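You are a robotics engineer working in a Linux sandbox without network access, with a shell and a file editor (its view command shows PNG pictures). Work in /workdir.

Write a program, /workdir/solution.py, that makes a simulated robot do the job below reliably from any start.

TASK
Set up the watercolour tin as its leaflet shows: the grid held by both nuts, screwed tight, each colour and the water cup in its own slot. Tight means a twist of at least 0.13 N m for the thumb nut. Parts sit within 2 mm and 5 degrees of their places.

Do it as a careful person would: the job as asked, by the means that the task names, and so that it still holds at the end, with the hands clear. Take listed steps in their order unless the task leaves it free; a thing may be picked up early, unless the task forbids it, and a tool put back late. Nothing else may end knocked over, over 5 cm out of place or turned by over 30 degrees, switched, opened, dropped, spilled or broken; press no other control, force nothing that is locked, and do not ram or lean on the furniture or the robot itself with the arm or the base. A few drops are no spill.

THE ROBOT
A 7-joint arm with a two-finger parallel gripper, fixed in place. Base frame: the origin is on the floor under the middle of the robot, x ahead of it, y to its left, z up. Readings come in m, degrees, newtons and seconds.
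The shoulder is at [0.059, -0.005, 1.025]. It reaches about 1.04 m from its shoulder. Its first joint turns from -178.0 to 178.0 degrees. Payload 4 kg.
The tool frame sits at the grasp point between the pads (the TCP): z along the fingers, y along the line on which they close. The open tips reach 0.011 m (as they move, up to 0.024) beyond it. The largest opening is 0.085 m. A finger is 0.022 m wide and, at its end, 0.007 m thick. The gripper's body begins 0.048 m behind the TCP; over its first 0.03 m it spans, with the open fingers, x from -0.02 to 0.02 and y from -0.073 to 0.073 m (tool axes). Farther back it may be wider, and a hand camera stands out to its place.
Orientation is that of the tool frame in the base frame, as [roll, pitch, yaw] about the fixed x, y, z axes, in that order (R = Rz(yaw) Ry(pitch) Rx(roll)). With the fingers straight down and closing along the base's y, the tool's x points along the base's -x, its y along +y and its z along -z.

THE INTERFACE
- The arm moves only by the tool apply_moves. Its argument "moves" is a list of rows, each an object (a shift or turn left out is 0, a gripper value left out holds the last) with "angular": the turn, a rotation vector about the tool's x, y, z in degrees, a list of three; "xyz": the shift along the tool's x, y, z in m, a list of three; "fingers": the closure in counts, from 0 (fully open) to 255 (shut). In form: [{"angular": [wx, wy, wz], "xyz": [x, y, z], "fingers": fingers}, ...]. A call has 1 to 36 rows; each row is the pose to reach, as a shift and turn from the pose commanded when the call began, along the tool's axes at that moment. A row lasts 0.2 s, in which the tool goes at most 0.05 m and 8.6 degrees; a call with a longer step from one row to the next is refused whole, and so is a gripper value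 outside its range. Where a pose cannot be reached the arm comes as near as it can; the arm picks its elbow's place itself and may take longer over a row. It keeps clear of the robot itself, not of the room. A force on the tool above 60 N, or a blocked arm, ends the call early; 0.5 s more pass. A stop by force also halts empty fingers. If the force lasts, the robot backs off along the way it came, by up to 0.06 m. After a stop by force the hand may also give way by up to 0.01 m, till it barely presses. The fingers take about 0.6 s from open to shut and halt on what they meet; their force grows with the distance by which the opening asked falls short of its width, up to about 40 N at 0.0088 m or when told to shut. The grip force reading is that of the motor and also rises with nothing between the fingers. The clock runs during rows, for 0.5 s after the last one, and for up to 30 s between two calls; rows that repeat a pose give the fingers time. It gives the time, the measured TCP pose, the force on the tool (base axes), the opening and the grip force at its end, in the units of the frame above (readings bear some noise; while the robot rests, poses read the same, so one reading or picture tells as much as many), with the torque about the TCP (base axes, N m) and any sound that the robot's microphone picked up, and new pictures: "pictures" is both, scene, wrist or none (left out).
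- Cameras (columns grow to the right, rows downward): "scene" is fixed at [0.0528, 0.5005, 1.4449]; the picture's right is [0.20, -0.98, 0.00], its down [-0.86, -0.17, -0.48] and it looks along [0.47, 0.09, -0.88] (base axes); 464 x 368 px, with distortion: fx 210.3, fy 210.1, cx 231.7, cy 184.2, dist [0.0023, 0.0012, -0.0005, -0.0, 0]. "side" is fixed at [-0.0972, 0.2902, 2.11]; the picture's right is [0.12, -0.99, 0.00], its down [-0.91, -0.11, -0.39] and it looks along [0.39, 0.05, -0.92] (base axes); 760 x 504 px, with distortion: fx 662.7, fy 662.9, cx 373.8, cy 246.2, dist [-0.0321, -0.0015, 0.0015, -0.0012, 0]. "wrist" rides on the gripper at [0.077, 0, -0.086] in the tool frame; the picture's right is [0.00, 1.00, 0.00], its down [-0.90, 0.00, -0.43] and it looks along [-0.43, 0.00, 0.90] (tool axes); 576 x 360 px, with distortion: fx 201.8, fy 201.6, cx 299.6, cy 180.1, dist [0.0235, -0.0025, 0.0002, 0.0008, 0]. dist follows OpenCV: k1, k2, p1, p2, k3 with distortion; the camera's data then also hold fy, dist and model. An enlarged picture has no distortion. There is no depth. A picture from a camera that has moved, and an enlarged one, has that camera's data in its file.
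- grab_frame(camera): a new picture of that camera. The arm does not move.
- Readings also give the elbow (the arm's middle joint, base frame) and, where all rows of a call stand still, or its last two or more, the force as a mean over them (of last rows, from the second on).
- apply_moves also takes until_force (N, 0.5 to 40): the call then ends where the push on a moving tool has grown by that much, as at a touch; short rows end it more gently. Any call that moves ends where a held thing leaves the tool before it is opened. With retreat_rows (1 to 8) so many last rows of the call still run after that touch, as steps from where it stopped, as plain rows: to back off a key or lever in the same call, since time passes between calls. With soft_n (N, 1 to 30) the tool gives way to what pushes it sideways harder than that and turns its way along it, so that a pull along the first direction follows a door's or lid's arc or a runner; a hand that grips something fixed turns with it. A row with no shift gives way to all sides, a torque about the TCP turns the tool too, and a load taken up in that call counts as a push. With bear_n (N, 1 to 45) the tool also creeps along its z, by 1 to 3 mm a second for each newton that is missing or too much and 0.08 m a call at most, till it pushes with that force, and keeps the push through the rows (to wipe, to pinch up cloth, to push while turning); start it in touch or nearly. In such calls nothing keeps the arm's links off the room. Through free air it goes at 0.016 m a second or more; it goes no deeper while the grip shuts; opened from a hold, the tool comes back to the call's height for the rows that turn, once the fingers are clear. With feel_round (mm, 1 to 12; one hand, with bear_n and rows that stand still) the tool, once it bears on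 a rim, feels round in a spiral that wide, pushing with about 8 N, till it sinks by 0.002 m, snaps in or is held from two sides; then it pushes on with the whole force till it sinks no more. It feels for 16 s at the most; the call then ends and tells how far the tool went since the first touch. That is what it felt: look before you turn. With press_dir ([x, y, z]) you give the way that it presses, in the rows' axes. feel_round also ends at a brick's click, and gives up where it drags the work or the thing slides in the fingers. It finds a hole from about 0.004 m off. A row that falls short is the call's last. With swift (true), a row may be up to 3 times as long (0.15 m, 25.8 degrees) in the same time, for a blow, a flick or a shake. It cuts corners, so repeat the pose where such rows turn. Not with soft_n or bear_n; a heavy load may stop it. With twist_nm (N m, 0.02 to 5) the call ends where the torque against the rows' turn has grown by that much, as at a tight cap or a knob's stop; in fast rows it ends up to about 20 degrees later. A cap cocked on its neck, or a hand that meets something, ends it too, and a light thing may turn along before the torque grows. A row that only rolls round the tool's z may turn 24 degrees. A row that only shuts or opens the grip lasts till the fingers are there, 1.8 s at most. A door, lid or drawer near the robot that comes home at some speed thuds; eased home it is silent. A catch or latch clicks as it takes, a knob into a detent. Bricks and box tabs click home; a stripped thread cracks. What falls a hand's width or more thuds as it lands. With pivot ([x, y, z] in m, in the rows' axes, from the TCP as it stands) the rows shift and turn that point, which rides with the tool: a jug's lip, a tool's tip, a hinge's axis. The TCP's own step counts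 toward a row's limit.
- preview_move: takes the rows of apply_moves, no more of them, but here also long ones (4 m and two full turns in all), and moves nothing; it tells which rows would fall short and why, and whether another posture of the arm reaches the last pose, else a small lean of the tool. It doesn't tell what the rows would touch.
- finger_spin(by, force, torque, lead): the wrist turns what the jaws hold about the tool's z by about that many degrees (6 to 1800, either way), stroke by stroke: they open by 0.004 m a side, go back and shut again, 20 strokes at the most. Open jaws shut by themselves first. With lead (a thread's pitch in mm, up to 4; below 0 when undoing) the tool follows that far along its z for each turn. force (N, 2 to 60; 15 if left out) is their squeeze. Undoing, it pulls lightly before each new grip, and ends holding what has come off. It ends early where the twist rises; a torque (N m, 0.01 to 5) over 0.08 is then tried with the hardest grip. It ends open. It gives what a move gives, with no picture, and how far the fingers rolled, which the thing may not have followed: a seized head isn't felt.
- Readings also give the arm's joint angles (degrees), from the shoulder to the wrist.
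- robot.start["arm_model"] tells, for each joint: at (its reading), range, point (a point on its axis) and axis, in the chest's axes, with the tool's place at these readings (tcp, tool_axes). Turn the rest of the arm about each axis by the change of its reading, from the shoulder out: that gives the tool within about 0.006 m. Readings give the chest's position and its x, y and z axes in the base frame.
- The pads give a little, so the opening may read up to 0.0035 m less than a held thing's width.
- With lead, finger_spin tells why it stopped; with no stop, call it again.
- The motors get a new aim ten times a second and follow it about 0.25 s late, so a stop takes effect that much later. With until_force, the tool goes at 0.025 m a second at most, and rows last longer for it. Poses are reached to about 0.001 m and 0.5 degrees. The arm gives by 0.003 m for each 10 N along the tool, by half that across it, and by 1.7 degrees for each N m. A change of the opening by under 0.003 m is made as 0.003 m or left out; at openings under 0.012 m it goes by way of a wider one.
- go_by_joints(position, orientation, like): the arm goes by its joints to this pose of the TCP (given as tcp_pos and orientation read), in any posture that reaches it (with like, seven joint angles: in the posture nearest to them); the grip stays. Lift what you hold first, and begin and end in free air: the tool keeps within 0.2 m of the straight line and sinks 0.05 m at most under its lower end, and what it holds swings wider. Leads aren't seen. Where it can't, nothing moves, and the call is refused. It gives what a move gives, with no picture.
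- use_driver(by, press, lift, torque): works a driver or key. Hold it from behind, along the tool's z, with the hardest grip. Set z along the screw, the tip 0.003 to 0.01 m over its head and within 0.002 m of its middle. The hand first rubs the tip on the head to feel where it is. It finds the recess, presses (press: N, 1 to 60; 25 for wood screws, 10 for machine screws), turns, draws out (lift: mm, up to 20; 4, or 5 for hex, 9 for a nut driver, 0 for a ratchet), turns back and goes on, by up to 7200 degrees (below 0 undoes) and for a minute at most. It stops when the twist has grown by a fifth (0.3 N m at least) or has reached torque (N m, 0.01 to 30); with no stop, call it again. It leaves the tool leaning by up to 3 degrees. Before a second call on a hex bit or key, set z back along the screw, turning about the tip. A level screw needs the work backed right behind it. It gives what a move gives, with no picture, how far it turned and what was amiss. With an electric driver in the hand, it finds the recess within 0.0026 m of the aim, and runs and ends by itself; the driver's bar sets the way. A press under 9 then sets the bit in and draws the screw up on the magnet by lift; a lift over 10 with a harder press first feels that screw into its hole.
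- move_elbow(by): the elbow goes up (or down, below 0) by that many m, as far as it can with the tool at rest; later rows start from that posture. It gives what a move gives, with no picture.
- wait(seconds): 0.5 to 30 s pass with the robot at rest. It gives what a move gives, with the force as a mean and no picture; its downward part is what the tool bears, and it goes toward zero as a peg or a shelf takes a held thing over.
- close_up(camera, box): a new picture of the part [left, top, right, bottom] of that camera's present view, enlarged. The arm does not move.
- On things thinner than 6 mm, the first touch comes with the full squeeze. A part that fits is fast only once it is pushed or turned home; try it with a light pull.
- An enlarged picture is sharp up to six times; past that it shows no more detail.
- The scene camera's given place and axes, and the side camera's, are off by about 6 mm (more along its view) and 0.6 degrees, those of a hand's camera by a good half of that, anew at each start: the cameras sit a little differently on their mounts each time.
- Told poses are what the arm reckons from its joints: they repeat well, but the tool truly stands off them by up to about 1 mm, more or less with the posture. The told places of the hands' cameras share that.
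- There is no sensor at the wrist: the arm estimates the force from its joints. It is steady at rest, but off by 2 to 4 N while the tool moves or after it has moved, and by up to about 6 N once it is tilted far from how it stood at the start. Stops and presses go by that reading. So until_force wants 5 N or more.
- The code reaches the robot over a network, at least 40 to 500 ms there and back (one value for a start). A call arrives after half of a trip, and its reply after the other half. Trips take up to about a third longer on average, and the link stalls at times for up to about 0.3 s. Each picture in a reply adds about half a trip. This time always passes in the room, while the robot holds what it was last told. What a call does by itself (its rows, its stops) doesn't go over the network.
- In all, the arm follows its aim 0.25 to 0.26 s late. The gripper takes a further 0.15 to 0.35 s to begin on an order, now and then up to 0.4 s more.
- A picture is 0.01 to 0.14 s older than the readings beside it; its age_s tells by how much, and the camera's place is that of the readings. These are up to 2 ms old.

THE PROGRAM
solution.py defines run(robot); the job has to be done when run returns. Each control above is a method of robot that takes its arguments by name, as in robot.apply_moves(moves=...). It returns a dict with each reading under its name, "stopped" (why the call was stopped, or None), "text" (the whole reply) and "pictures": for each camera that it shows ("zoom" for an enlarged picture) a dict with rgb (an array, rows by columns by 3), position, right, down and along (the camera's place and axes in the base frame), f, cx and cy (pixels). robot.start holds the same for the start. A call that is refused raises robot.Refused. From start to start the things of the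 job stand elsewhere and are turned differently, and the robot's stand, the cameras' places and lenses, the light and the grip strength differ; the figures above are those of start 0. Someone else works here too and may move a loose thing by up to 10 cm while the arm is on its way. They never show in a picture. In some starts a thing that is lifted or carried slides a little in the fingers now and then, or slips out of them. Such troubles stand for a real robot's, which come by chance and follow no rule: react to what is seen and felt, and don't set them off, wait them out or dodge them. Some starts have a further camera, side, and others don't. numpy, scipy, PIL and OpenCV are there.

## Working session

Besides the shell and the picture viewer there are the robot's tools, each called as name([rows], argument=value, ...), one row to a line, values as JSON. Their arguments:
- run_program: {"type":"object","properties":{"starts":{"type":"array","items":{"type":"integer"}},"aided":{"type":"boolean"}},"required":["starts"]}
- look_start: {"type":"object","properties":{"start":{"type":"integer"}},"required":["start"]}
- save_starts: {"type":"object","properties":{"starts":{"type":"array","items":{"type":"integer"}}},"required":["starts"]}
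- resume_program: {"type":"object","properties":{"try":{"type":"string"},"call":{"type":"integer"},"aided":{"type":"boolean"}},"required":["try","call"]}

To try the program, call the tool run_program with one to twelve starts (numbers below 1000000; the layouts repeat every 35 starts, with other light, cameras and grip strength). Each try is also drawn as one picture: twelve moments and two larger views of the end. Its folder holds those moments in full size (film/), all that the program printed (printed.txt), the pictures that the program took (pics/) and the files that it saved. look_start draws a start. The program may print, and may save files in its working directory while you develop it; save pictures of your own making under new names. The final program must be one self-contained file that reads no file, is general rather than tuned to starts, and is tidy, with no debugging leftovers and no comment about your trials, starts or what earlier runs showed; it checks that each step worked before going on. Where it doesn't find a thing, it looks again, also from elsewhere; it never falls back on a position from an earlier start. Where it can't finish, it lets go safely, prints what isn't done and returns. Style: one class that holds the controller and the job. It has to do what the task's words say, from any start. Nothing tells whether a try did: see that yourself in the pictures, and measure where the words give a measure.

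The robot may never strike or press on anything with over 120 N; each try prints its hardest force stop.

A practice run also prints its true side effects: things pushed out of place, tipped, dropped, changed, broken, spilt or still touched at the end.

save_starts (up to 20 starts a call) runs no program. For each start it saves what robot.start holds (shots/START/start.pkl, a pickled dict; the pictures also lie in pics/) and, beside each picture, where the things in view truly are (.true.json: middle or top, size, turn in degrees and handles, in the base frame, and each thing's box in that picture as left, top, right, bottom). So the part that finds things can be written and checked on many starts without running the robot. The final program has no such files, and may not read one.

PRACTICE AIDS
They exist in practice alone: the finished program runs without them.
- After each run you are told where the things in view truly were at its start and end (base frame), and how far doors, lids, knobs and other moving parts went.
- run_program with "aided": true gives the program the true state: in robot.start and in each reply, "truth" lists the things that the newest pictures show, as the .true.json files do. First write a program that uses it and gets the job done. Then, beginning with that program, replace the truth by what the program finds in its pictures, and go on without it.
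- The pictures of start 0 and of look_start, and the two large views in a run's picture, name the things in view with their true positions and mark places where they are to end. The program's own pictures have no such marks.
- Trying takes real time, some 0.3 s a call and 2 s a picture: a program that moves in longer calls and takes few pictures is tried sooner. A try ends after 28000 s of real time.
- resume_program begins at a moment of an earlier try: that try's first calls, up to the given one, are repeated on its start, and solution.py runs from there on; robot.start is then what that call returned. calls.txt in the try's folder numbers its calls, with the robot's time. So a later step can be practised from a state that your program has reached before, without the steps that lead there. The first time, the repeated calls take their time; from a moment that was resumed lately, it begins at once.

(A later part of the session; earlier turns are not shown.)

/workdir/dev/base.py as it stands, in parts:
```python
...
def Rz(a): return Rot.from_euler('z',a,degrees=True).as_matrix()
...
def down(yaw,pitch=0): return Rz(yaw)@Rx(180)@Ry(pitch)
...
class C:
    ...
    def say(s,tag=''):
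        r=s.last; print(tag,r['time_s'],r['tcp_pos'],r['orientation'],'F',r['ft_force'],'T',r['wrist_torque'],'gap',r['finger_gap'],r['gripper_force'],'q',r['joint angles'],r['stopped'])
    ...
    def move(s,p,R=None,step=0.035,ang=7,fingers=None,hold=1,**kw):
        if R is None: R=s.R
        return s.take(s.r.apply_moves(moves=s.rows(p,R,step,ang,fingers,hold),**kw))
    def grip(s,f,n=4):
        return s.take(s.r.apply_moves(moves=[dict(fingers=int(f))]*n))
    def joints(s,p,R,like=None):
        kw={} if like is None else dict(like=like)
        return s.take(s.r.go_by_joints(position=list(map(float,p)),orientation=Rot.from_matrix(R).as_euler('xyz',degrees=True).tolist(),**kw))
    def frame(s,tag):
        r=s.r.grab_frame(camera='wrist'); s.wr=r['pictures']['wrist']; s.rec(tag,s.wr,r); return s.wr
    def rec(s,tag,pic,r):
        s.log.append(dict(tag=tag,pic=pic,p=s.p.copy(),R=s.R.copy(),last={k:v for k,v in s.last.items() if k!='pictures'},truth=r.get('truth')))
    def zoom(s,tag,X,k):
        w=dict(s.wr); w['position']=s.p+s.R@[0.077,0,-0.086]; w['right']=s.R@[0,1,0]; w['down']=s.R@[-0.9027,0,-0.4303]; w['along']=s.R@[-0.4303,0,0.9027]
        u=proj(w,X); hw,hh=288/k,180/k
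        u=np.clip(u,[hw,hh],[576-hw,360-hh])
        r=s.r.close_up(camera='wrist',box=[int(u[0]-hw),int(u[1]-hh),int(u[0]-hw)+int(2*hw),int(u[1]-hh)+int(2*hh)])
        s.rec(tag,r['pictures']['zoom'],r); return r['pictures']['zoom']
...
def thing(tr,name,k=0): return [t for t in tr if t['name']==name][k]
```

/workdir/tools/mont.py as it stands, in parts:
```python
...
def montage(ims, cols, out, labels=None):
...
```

View /workdir/view/m1.png

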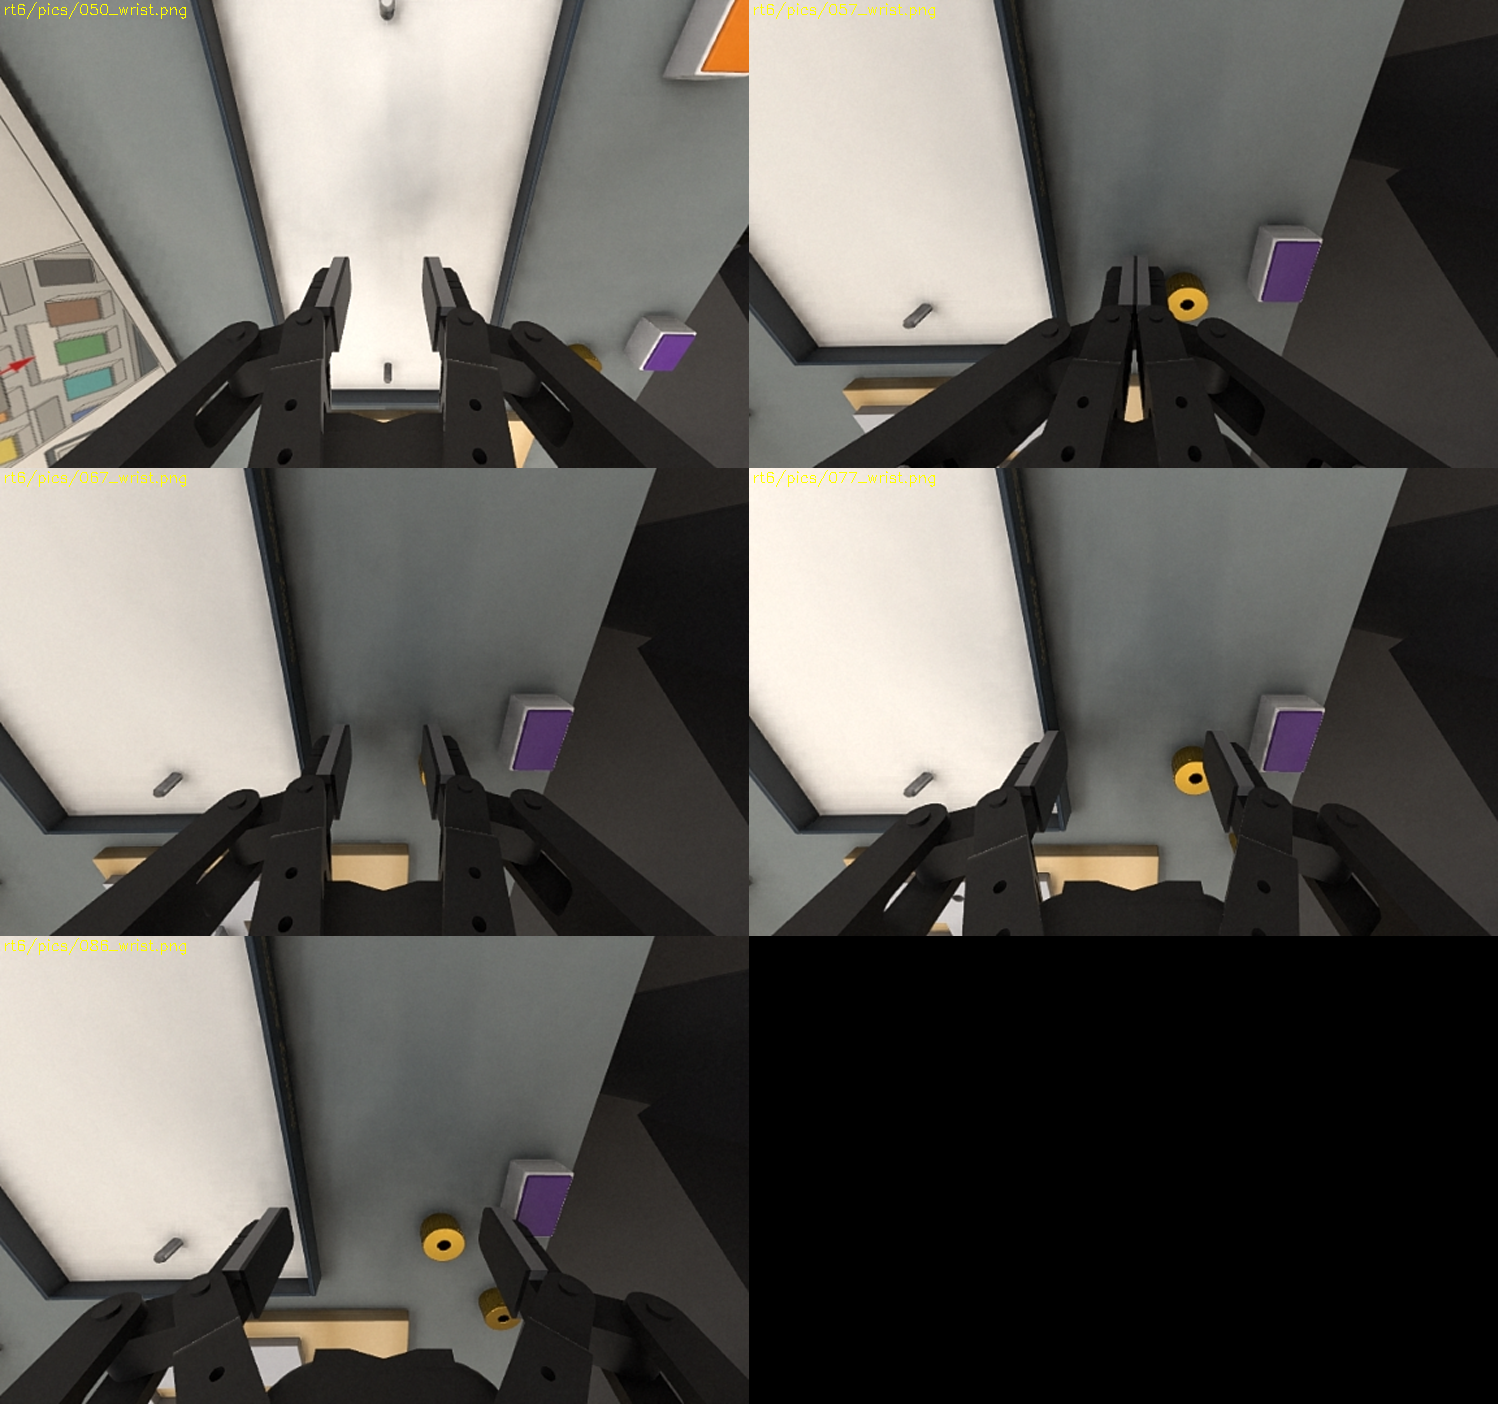

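```bash
cd /workdir; cat > tools/lay.py <<'E'
import json, glob, numpy as np, sys
sys.path.insert(0,'dev')
from base import *
S={}
for i in range(35):
    th={}
    for f in glob.glob(f'shots/{i}/pics/*.true.json'):
        for t in json.load(open(f))['things']: th[(t['name'],tuple(t['centre']))]=t
    th=list(th.values()); tin=thing(th,'studio paint tin')
    ya=-90 if i==29 else -45
    sm=[np.array(t['centre']) for t in th if max(t['size'])<0.06]
    dmin=min(np.linalg.norm(a-b) for k,a in enumerate(sm) for b in sm[:k])
    S.setdefault('dmin',[]).append([dmin,0,0])
    for t in th:
        n='pan' if 'paint pan' in t['name'] else t['name']
        d=Rz(ya).T@(np.array(t['centre'])-tin['centre'])
        S.setdefault(n,[]).append([d[0],d[1],np.hypot(t['centre'][0]-0.06,t['centre'][1])])
for n,v in S.items(): v=np.array(v); print(n,len(v),np.round(v.min(0),3),np.round(v.max(0),3))
E
python3 tools/lay.py
cat > dev/e3.py <<'E'
def run(robot):
    c=C(robot); tr=robot.start['truth']
    tin=thing(tr,'studio paint tin'); T=np.array(tin['centre']); ya=tin['yaw']; F=Rz(ya)
    az=np.degrees(np.arctan2(T[1],T[0]-0.06))
    c.move(c.p*[1,1,0]+[0,0,1.1])
    c.joints([0.06+0.4*np.cos(np.radians(az)),0.4*np.sin(np.radians(az)),1.1],down(az,20),like=[az,10,0,85,0,65,0])
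    w=c.frame('first'); c.say('first')
    def campose(X,h,yaw,pitch):
        R=down(yaw,pitch); return np.array([X[0],X[1],0.74+h])-R@[0.0775,0,-0.086],R
    def zbox(tag,box):
        r=robot.close_up(camera='wrist',box=box); c.rec(tag,r['pictures']['zoom'],r)
    small=[t for t in tr if max(t['size'])<0.06]
    xs=(-0.34,0.0,0.32)
    for x in xs:
        X=T+F@[x,-0.05,0]
        p,R=campose(X,0.40,ya+90,18); c.move(p,R,hold=2); c.say('st')
        c.frame('wide'); zbox('survey',[140,20,460,220])
        for t in small:
            u=(F.T@(np.array(t['centre'])-T))[0]
            if min(xs,key=lambda a:abs(a-u))==x and (t['tilt']>0 or 'pan' not in t['name'] or t['name'][:2] in ('bl','br','ye')): c.zoom('far:'+t['name'],np.array(t['centre']),6)
    # calibration views
    for dx,dy,h,yaw,pitch in ((0,0.0,0.24,ya+90,15),(0.08,-0.02,0.2,ya,0),(-0.08,-0.02,0.2,ya+180,0)):
        p,R=campose(T+F@[dx,dy,0],h,yaw,pitch); c.move(p,R,hold=3); c.say('cal')
        c.frame('calw'); zbox('cal',[110,20,490,258])
    c.grip(150); zbox('fing',[220,170,380,270])
    c.grip(0); zbox('fing',[180,160,420,310])
    for t in small:
        if t['tilt']>0 or 'pan' not in t['name'] or t['name'][:3] in ('bla','ora'):
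            X=np.array(t['centre']); a=np.degrees(np.arctan2(X[1],X[0]-0.06)); r=np.hypot(X[0]-0.06,X[1])
            R=down(a+(60 if (F.T@(X-T))[0]>0 else -60)); 
            if r>0.68: R=Rot.from_rotvec(Rz(a)@[0,-20,0],degrees=True).as_matrix()@R
            c.move(X-R[:,2]*0.09,R,fingers=90,hold=2); c.zoom('near:'+t['name'],X,4.5)
    pickle.dump(dict(log=c.log,truth=tr,start={k:v for k,v in robot.start.items()}),open('log.pkl','wb'))
E
cat dev/base.py dev/e3.py | sed 's/def say(s,tag=..):/def say(s,tag=""):\n        return/' > solution.py
```

```text
dmin 35 [0.044 0.    0.   ] [0.093 0.    0.   ]
studio paint tin 35 [0.    0.    0.464] [0.    0.    0.619]
pan grid 35 [-0.327 -0.004  0.547] [-0.297  0.015  0.727]
water cup 35 [-0.515 -0.181  0.482] [-0.323 -0.024  0.792]
pan 350 [-0.134 -0.199  0.3  ] [0.521 0.237 0.869]
thumb nut 70 [-0.401 -0.191  0.324] [-0.021 -0.072  0.634]
pan board 20 [ 0.279 -0.036  0.429] [ 0.303 -0.023  0.662]
grid board 9 [-0.327 -0.034  0.561] [-0.304 -0.018  0.636]
watercolour tin leaflet 4 [-0.018  0.247  0.747] [0.009 0.283 0.802]
```

run_program(starts=[8,4,20,16,29,22], aided=true)

```text
start 8: the program ran to its end; ended at 81 s after 45 calls; force stops 0; side effects: none; picture: runs/008_start8/film.png
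truly, at the start (base frame, m): studio paint tin middle [0.404, 0.453, 0.749], turned -45.0 degrees; pan grid middle [0.183, 0.682, 0.76], turned -41.0 degrees; water cup middle [0.059, 0.592, 0.759], turned 33.0 degrees; yellow paint pan middle [0.285, 0.378, 0.748], turned -45.0 degrees; orange paint pan middle [0.683, 0.368, 0.751], turned -101.0 degrees; red paint pan middle [0.33, 0.297, 0.748], turned 116.0 degrees; pink paint pan middle [0.594, 0.293, 0.757], turned -114.0 degrees; purple paint pan middle [0.363, 0.224, 0.748], turned -142.0 degrees; blue paint pan middle [0.5, 0.121, 0.755], turned -91.0 degrees; teal paint pan middle [0.52, 0.261, 0.757], turned -65.0 degrees; green paint pan middle [0.75, 0.166, 0.748], turned 166.0 degrees; brown paint pan middle [0.665, 0.204, 0.757], turned -55.0 degrees; black paint pan middle [0.767, 0.254, 0.755], turned -99.0 degrees; thumb nut middle [0.16, 0.506, 0.75], turned -35.0 degrees; thumb nut middle [0.255, 0.41, 0.747], turned 34.0 degrees; pan board middle [0.589, 0.236, 0.744], turned -47.0 degrees
truly, at the end (base frame, m): studio paint tin middle [0.404, 0.453, 0.749], turned -45.0 degrees; pan grid middle [0.183, 0.682, 0.76], turned -41.0 degrees; water cup middle [0.059, 0.592, 0.759], turned 33.0 degrees; yellow paint pan middle [0.285, 0.378, 0.748], turned -45.0 degrees; orange paint pan middle [0.683, 0.368, 0.751], turned -101.0 degrees; red paint pan middle [0.33, 0.297, 0.748], turned 116.0 degrees; pink paint pan middle [0.594, 0.293, 0.757], turned -114.0 degrees; purple paint pan middle [0.363, 0.224, 0.748], turned -142.0 degrees; blue paint pan middle [0.5, 0.121, 0.755], turned -91.0 degrees; teal paint pan middle [0.52, 0.261, 0.757], turned -65.0 degrees; green paint pan middle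 [0.75, 0.166, 0.748], turned 166.0 degrees; brown paint pan middle [0.665, 0.204, 0.757], turned -55.0 degrees; black paint pan middle [0.767, 0.254, 0.755], turned -99.0 degrees; thumb nut middle [0.16, 0.506, 0.75], turned -35.0 degrees; thumb nut middle [0.255, 0.41, 0.747], turned 34.0 degrees; grid board middle [0.162, 0.657, 0.744], turned -41.0 degrees

start 4: the program ran to its end; ended at 49 s after 43 calls; force stops 0; side effects: none; picture: runs/008_start4/film.png
truly, at the start (base frame, m): studio paint tin middle [0.372, 0.42, 0.749], turned -56.0 degrees; pan grid middle [0.152, 0.639, 0.76], turned -45.0 degrees; water cup middle [-0.042, 0.601, 0.751], turned 126.0 degrees; yellow paint pan middle [0.319, 0.226, 0.748], turned -134.0 degrees; orange paint pan middle [0.65, 0.092, 0.753], turned -102.0 degrees; red paint pan middle [0.36, 0.186, 0.748], turned -169.0 degrees; pink paint pan middle [0.526, 0.308, 0.757], turned -20.0 degrees; purple paint pan middle [0.684, 0.208, 0.757], turned 47.0 degrees; blue paint pan middle [0.458, 0.23, 0.757], turned -30.0 degrees; teal paint pan middle [0.549, 0.028, 0.757], turned -173.0 degrees; green paint pan middle [0.535, 0.238, 0.757], turned 67.0 degrees; brown paint pan middle [0.63, 0.162, 0.757], turned -53.0 degrees; black paint pan middle [0.261, 0.315, 0.748], turned -119.0 degrees; thumb nut middle [0.039, 0.509, 0.747], turned 63.0 degrees; thumb nut middle [0.164, 0.386, 0.747], turned 33.0 degrees; grid board middle [0.129, 0.615, 0.744], turned -45.0 degrees
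truly, at the end (base frame, m): studio paint tin middle [0.372, 0.42, 0.749], turned -56.0 degrees; pan grid middle [0.152, 0.639, 0.76], turned -45.0 degrees; water cup middle [-0.042, 0.601, 0.751], turned 126.0 degrees; yellow paint pan middle [0.319, 0.226, 0.748], turned -134.0 degrees; orange paint pan middle [0.65, 0.092, 0.753], turned -102.0 degrees; red paint pan middle [0.36, 0.186, 0.748], turned -169.0 degrees; pink paint pan middle [0.526, 0.308, 0.757], turned -20.0 degrees; purple paint pan middle [0.684, 0.208, 0.757], turned 47.0 degrees; blue paint pan middle [0.458, 0.23, 0.757], turned -30.0 degrees; teal paint pan middle [0.549, 0.028, 0.757], turned -173.0 degrees; green paint pan middle [0.535, 0.238, 0.757], turned 67.0 degrees; brown paint pan middle [0.63, 0.162, 0.757], turned -53.0 degrees; black paint pan middle [0.261, 0.315, 0.748], turned -119.0 degrees; thumb nut middle [0.039, 0.509, 0.747], turned 63.0 degrees; thumb nut middle [0.164, 0.386, 0.747], turned 33.0 degrees; watercolour tin leaflet middle [0.552, 0.571, 0.873], turned -45.0 degrees

start 20: the program ran to its end; ended at 49 s after 50 calls; force stops 0; side effects: none; picture: runs/008_start20/film.png
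truly, at the start (base frame, m): studio paint tin middle [0.397, 0.384, 0.749], turned -41.0 degrees; pan grid middle [0.187, 0.603, 0.76], turned -45.0 degrees; water cup middle [0.002, 0.634, 0.76], turned -172.0 degrees; yellow paint pan middle [0.757, 0.14, 0.754], turned -84.0 degrees; orange paint pan middle [0.506, 0.202, 0.757], turned 138.0 degrees; red paint pan middle [0.237, 0.356, 0.748], turned 4.0 degrees; pink paint pan middle [0.489, 0.05, 0.754], turned 86.0 degrees; purple paint pan middle [0.665, 0.264, 0.757], turned 163.0 degrees; blue paint pan middle [0.332, 0.2, 0.748], turned -12.0 degrees; teal paint pan middle [0.58, 0.387, 0.748], turned 132.0 degrees; green paint pan middle [0.72, 0.094, 0.751], turned -26.0 degrees; brown paint pan middle [0.665, 0.126, 0.757], turned -53.0 degrees; black paint pan middle [0.631, 0.086, 0.757], turned -93.0 degrees; thumb nut middle [0.071, 0.578, 0.756], turned -158.0 degrees; thumb nut middle [0.107, 0.485, 0.752], turned 146.0 degrees; pan board middle [0.588, 0.156, 0.744], turned -45.0 degrees
truly, at the end (base frame, m): studio paint tin middle [0.397, 0.384, 0.749], turned -41.0 degrees; pan grid middle [0.187, 0.603, 0.76], turned -45.0 degrees; water cup middle [0.002, 0.634, 0.76], turned -172.0 degrees; yellow paint pan middle [0.757, 0.14, 0.754], turned -84.0 degrees; orange paint pan middle [0.506, 0.202, 0.757], turned 138.0 degrees; red paint pan middle [0.237, 0.356, 0.748], turned 4.0 degrees; pink paint pan middle [0.489, 0.05, 0.754], turned 86.0 degrees; purple paint pan middle [0.665, 0.264, 0.757], turned 163.0 degrees; blue paint pan middle [0.332, 0.2, 0.748], turned -12.0 degrees; teal paint pan middle [0.58, 0.387, 0.748], turned 132.0 degrees; green paint pan middle [0.72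, 0.094, 0.751], turned -26.0 degrees; brown paint pan middle [0.665, 0.126, 0.757], turned -53.0 degrees; black paint pan middle [0.631, 0.086, 0.757], turned -93.0 degrees; thumb nut middle [0.071, 0.578, 0.756], turned -158.0 degrees; thumb nut middle [0.107, 0.485, 0.752], turned 146.0 degrees; watercolour tin leaflet middle [0.619, 0.563, 0.873], turned -47.0 degrees

start 16: the program ran to its end; ended at 43 s after 46 calls; force stops 0; side effects: none; picture: runs/008_start16/film.png
truly, at the start (base frame, m): studio paint tin middle [0.475, 0.311, 0.749], turned -45.0 degrees; pan grid middle [0.263, 0.539, 0.76], turned -42.0 degrees; water cup middle [0.099, 0.548, 0.763], turned 75.0 degrees; yellow paint pan middle [0.84, 0.162, 0.748], turned -81.0 degrees; orange paint pan middle [0.48, 0.108, 0.751], turned -87.0 degrees; red paint pan middle [0.796, 0.018, 0.751], turned -32.0 degrees; pink paint pan middle [0.722, 0.193, 0.757], turned -68.0 degrees; purple paint pan middle [0.343, 0.18, 0.748], turned 31.0 degrees; blue paint pan middle [0.786, 0.103, 0.757], turned 11.0 degrees; teal paint pan middle [0.653, 0.245, 0.757], turned -17.0 degrees; green paint pan middle [0.428, 0.172, 0.748], turned 13.0 degrees; brown paint pan middle [0.736, 0.056, 0.757], turned -53.0 degrees; black paint pan middle [0.598, 0.08, 0.757], turned -50.0 degrees; thumb nut middle [0.146, 0.4, 0.747], turned 68.0 degrees; thumb nut middle [0.265, 0.322, 0.747], turned 127.0 degrees; watercolour tin leaflet middle [0.654, 0.482, 0.873], turned -42.0 degrees
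truly, at the end (base frame, m): studio paint tin middle [0.475, 0.311, 0.749], turned -45.0 degrees; pan grid middle [0.263, 0.539, 0.76], turned -42.0 degrees; water cup middle [0.099, 0.548, 0.763], turned 75.0 degrees; yellow paint pan middle [0.84, 0.162, 0.748], turned -81.0 degrees; orange paint pan middle [0.48, 0.108, 0.751], turned -87.0 degrees; red paint pan middle [0.796, 0.018, 0.751], turned -32.0 degrees; pink paint pan middle [0.722, 0.193, 0.757], turned -68.0 degrees; purple paint pan middle [0.343, 0.18, 0.748], turned 31.0 degrees; blue paint pan middle [0.786, 0.103, 0.757], turned 11.0 degrees; teal paint pan middle [0.653, 0.245, 0.757], turned -17.0 degrees; green paint pan middle [0.428, 0.172, 0.748], turned 13.0 degrees; brown paint pan middle [0.736, 0.056, 0.757], turned -53.0 degrees; black paint pan middle [0.598, 0.08, 0.757], turned -50.0 degrees; thumb nut middle [0.146, 0.4, 0.747], turned 68.0 degrees; thumb nut middle [0.265, 0.322, 0.747], turned 127.0 degrees; watercolour tin leaflet middle [0.654, 0.482, 0.873], turned -42.0 degrees

start 29: the program ran to its end; ended at 58 s after 43 calls; force stops 0; side effects: none; picture: runs/008_start29/film.png
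truly, at the start (base frame, m): studio paint tin middle [0.508, 0.188, 0.749], turned -93.0 degrees; pan grid middle [0.518, 0.503, 0.76], turned -88.0 degrees; water cup middle [0.377, 0.598, 0.762], turned -166.0 degrees; yellow paint pan middle [0.699, -0.208, 0.748], turned 175.0 degrees; orange paint pan middle [0.398, 0.027, 0.754], turned 2.0 degrees; red paint pan middle [0.349, 0.081, 0.748], turned 107.0 degrees; pink paint pan middle [0.361, -0.299, 0.748], turned -2.0 degrees; purple paint pan middle [0.653, -0.076, 0.748], turned 151.0 degrees; blue paint pan middle [0.56, -0.217, 0.757], turned 165.0 degrees; teal paint pan middle [0.536, -0.095, 0.757], turned 31.0 degrees; green paint pan middle [0.382, 0.192, 0.748], turned 78.0 degrees; brown paint pan middle [0.51, -0.181, 0.757], turned -98.0 degrees; black paint pan middle [0.372, 0.282, 0.748], turned -151.0 degrees; thumb nut middle [0.343, 0.462, 0.747], turned -97.0 degrees; thumb nut middle [0.342, 0.368, 0.747], turned -150.0 degrees; pan board middle [0.476, -0.106, 0.744], turned -90.0 degrees
truly, at the end (base frame, m): studio paint tin middle [0.508, 0.188, 0.749], turned -93.0 degrees; pan grid middle [0.518, 0.503, 0.76], turned -88.0 degrees; water cup middle [0.377, 0.598, 0.762], turned -166.0 degrees; yellow paint pan middle [0.699, -0.208, 0.748], turned 175.0 degrees; orange paint pan middle [0.398, 0.027, 0.754], turned 2.0 degrees; red paint pan middle [0.349, 0.081, 0.748], turned 107.0 degrees; pink paint pan middle [0.361, -0.299, 0.748], turned -2.0 degrees; purple paint pan middle [0.653, -0.076, 0.748], turned 151.0 degrees; blue paint pan middle [0.56, -0.217, 0.757], turned 165.0 degrees; teal paint pan middle [0.536, -0.095, 0.757], turned 31.0 degrees; green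 paint pan middle [0.382, 0.192, 0.748], turned 78.0 degrees; brown paint pan middle [0.51, -0.181, 0.757], turned -98.0 degrees; black paint pan middle [0.372, 0.282, 0.748], turned -151.0 degrees; thumb nut middle [0.343, 0.462, 0.747], turned -97.0 degrees; thumb nut middle [0.342, 0.368, 0.747], turned -150.0 degrees; grid board middle [0.485, 0.501, 0.744], turned -88.0 degrees

start 22: the program ran to its end; ended at 79 s after 44 calls; force stops 0; side effects: none; picture: runs/008_start22/film.png
truly, at the start (base frame, m): studio paint tin middle [0.334, 0.453, 0.749], turned -45.0 degrees; pan grid middle [0.117, 0.674, 0.76], turned -45.0 degrees; water cup middle [-0.055, 0.784, 0.754], turned -39.0 degrees; yellow paint pan middle [0.467, 0.083, 0.755], turned -1.0 degrees; orange paint pan middle [0.571, 0.31, 0.757], turned -84.0 degrees; red paint pan middle [0.244, 0.355, 0.748], turned 71.0 degrees; pink paint pan middle [0.636, 0.291, 0.757], turned -102.0 degrees; purple paint pan middle [0.138, 0.447, 0.748], turned 101.0 degrees; blue paint pan middle [0.301, 0.26, 0.748], turned -24.0 degrees; teal paint pan middle [0.641, 0.054, 0.748], turned 72.0 degrees; green paint pan middle [0.498, 0.317, 0.757], turned -10.0 degrees; brown paint pan middle [0.606, 0.196, 0.757], turned -51.0 degrees; black paint pan middle [0.661, 0.231, 0.757], turned -63.0 degrees; thumb nut middle [-0.064, 0.622, 0.747], turned -48.0 degrees; thumb nut middle [0.041, 0.531, 0.747], turned -37.0 degrees; watercolour tin leaflet middle [0.527, 0.652, 0.873], turned -43.0 degrees
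truly, at the end (base frame, m): studio paint tin middle [0.334, 0.453, 0.749], turned -45.0 degrees; pan grid middle [0.117, 0.674, 0.76], turned -45.0 degrees; water cup middle [-0.055, 0.784, 0.754], turned -39.0 degrees; yellow paint pan middle [0.467, 0.083, 0.755], turned -1.0 degrees; orange paint pan middle [0.571, 0.31, 0.757], turned -84.0 degrees; red paint pan middle [0.244, 0.355, 0.748], turned 71.0 degrees; pink paint pan middle [0.636, 0.291, 0.757], turned -102.0 degrees; purple paint pan middle [0.138, 0.447, 0.748], turned 101.0 degrees; blue paint pan middle [0.301, 0.26, 0.748], turned -24.0 degrees; teal paint pan middle [0.641, 0.054, 0.748], turned 72.0 degrees; green paint pan middle [0.498, 0.317, 0.757], turned -10.0 degrees; brown paint pan middle [0.606, 0.196, 0.757], turned -51.0 degrees; black paint pan middle [0.661, 0.231, 0.757], turned -63.0 degrees; thumb nut middle [-0.064, 0.622, 0.747], turned -48.0 degrees; thumb nut middle [0.041, 0.531, 0.747], turned -37.0 degrees; grid board middle [0.093, 0.651, 0.744], turned -45.0 degrees
```

```bash
cd /workdir; ls runs; python3 - <<'E'
import pickle,glob,sys,cv2
sys.path.insert(0,'tools'); from mont import montage
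ims=[];lab=[]
for d in sorted(glob.glob('runs/008*'))[:3]:
    L=pickle.load(open(d+'/log.pkl','rb'))['log']
    for tag in ('first','wide','survey'):
        for l in L:
            if l['tag']==tag: ims.append(l['pic']['rgb'][...,::-1]); lab.append(d[-7:]+tag)
montage([ims[k] for k in (0,1,3,4,5,6,7,8,10,11,12,13)],3,'view/m1.png',None)
E
```

```text
002_start1
004_start0
005_start1
005_start1003
005_start29
005_start37
005_start60
005_start8
006_start0
007_start6
008_start16
008_start20
008_start22
008_start29
008_start4
008_start8
```

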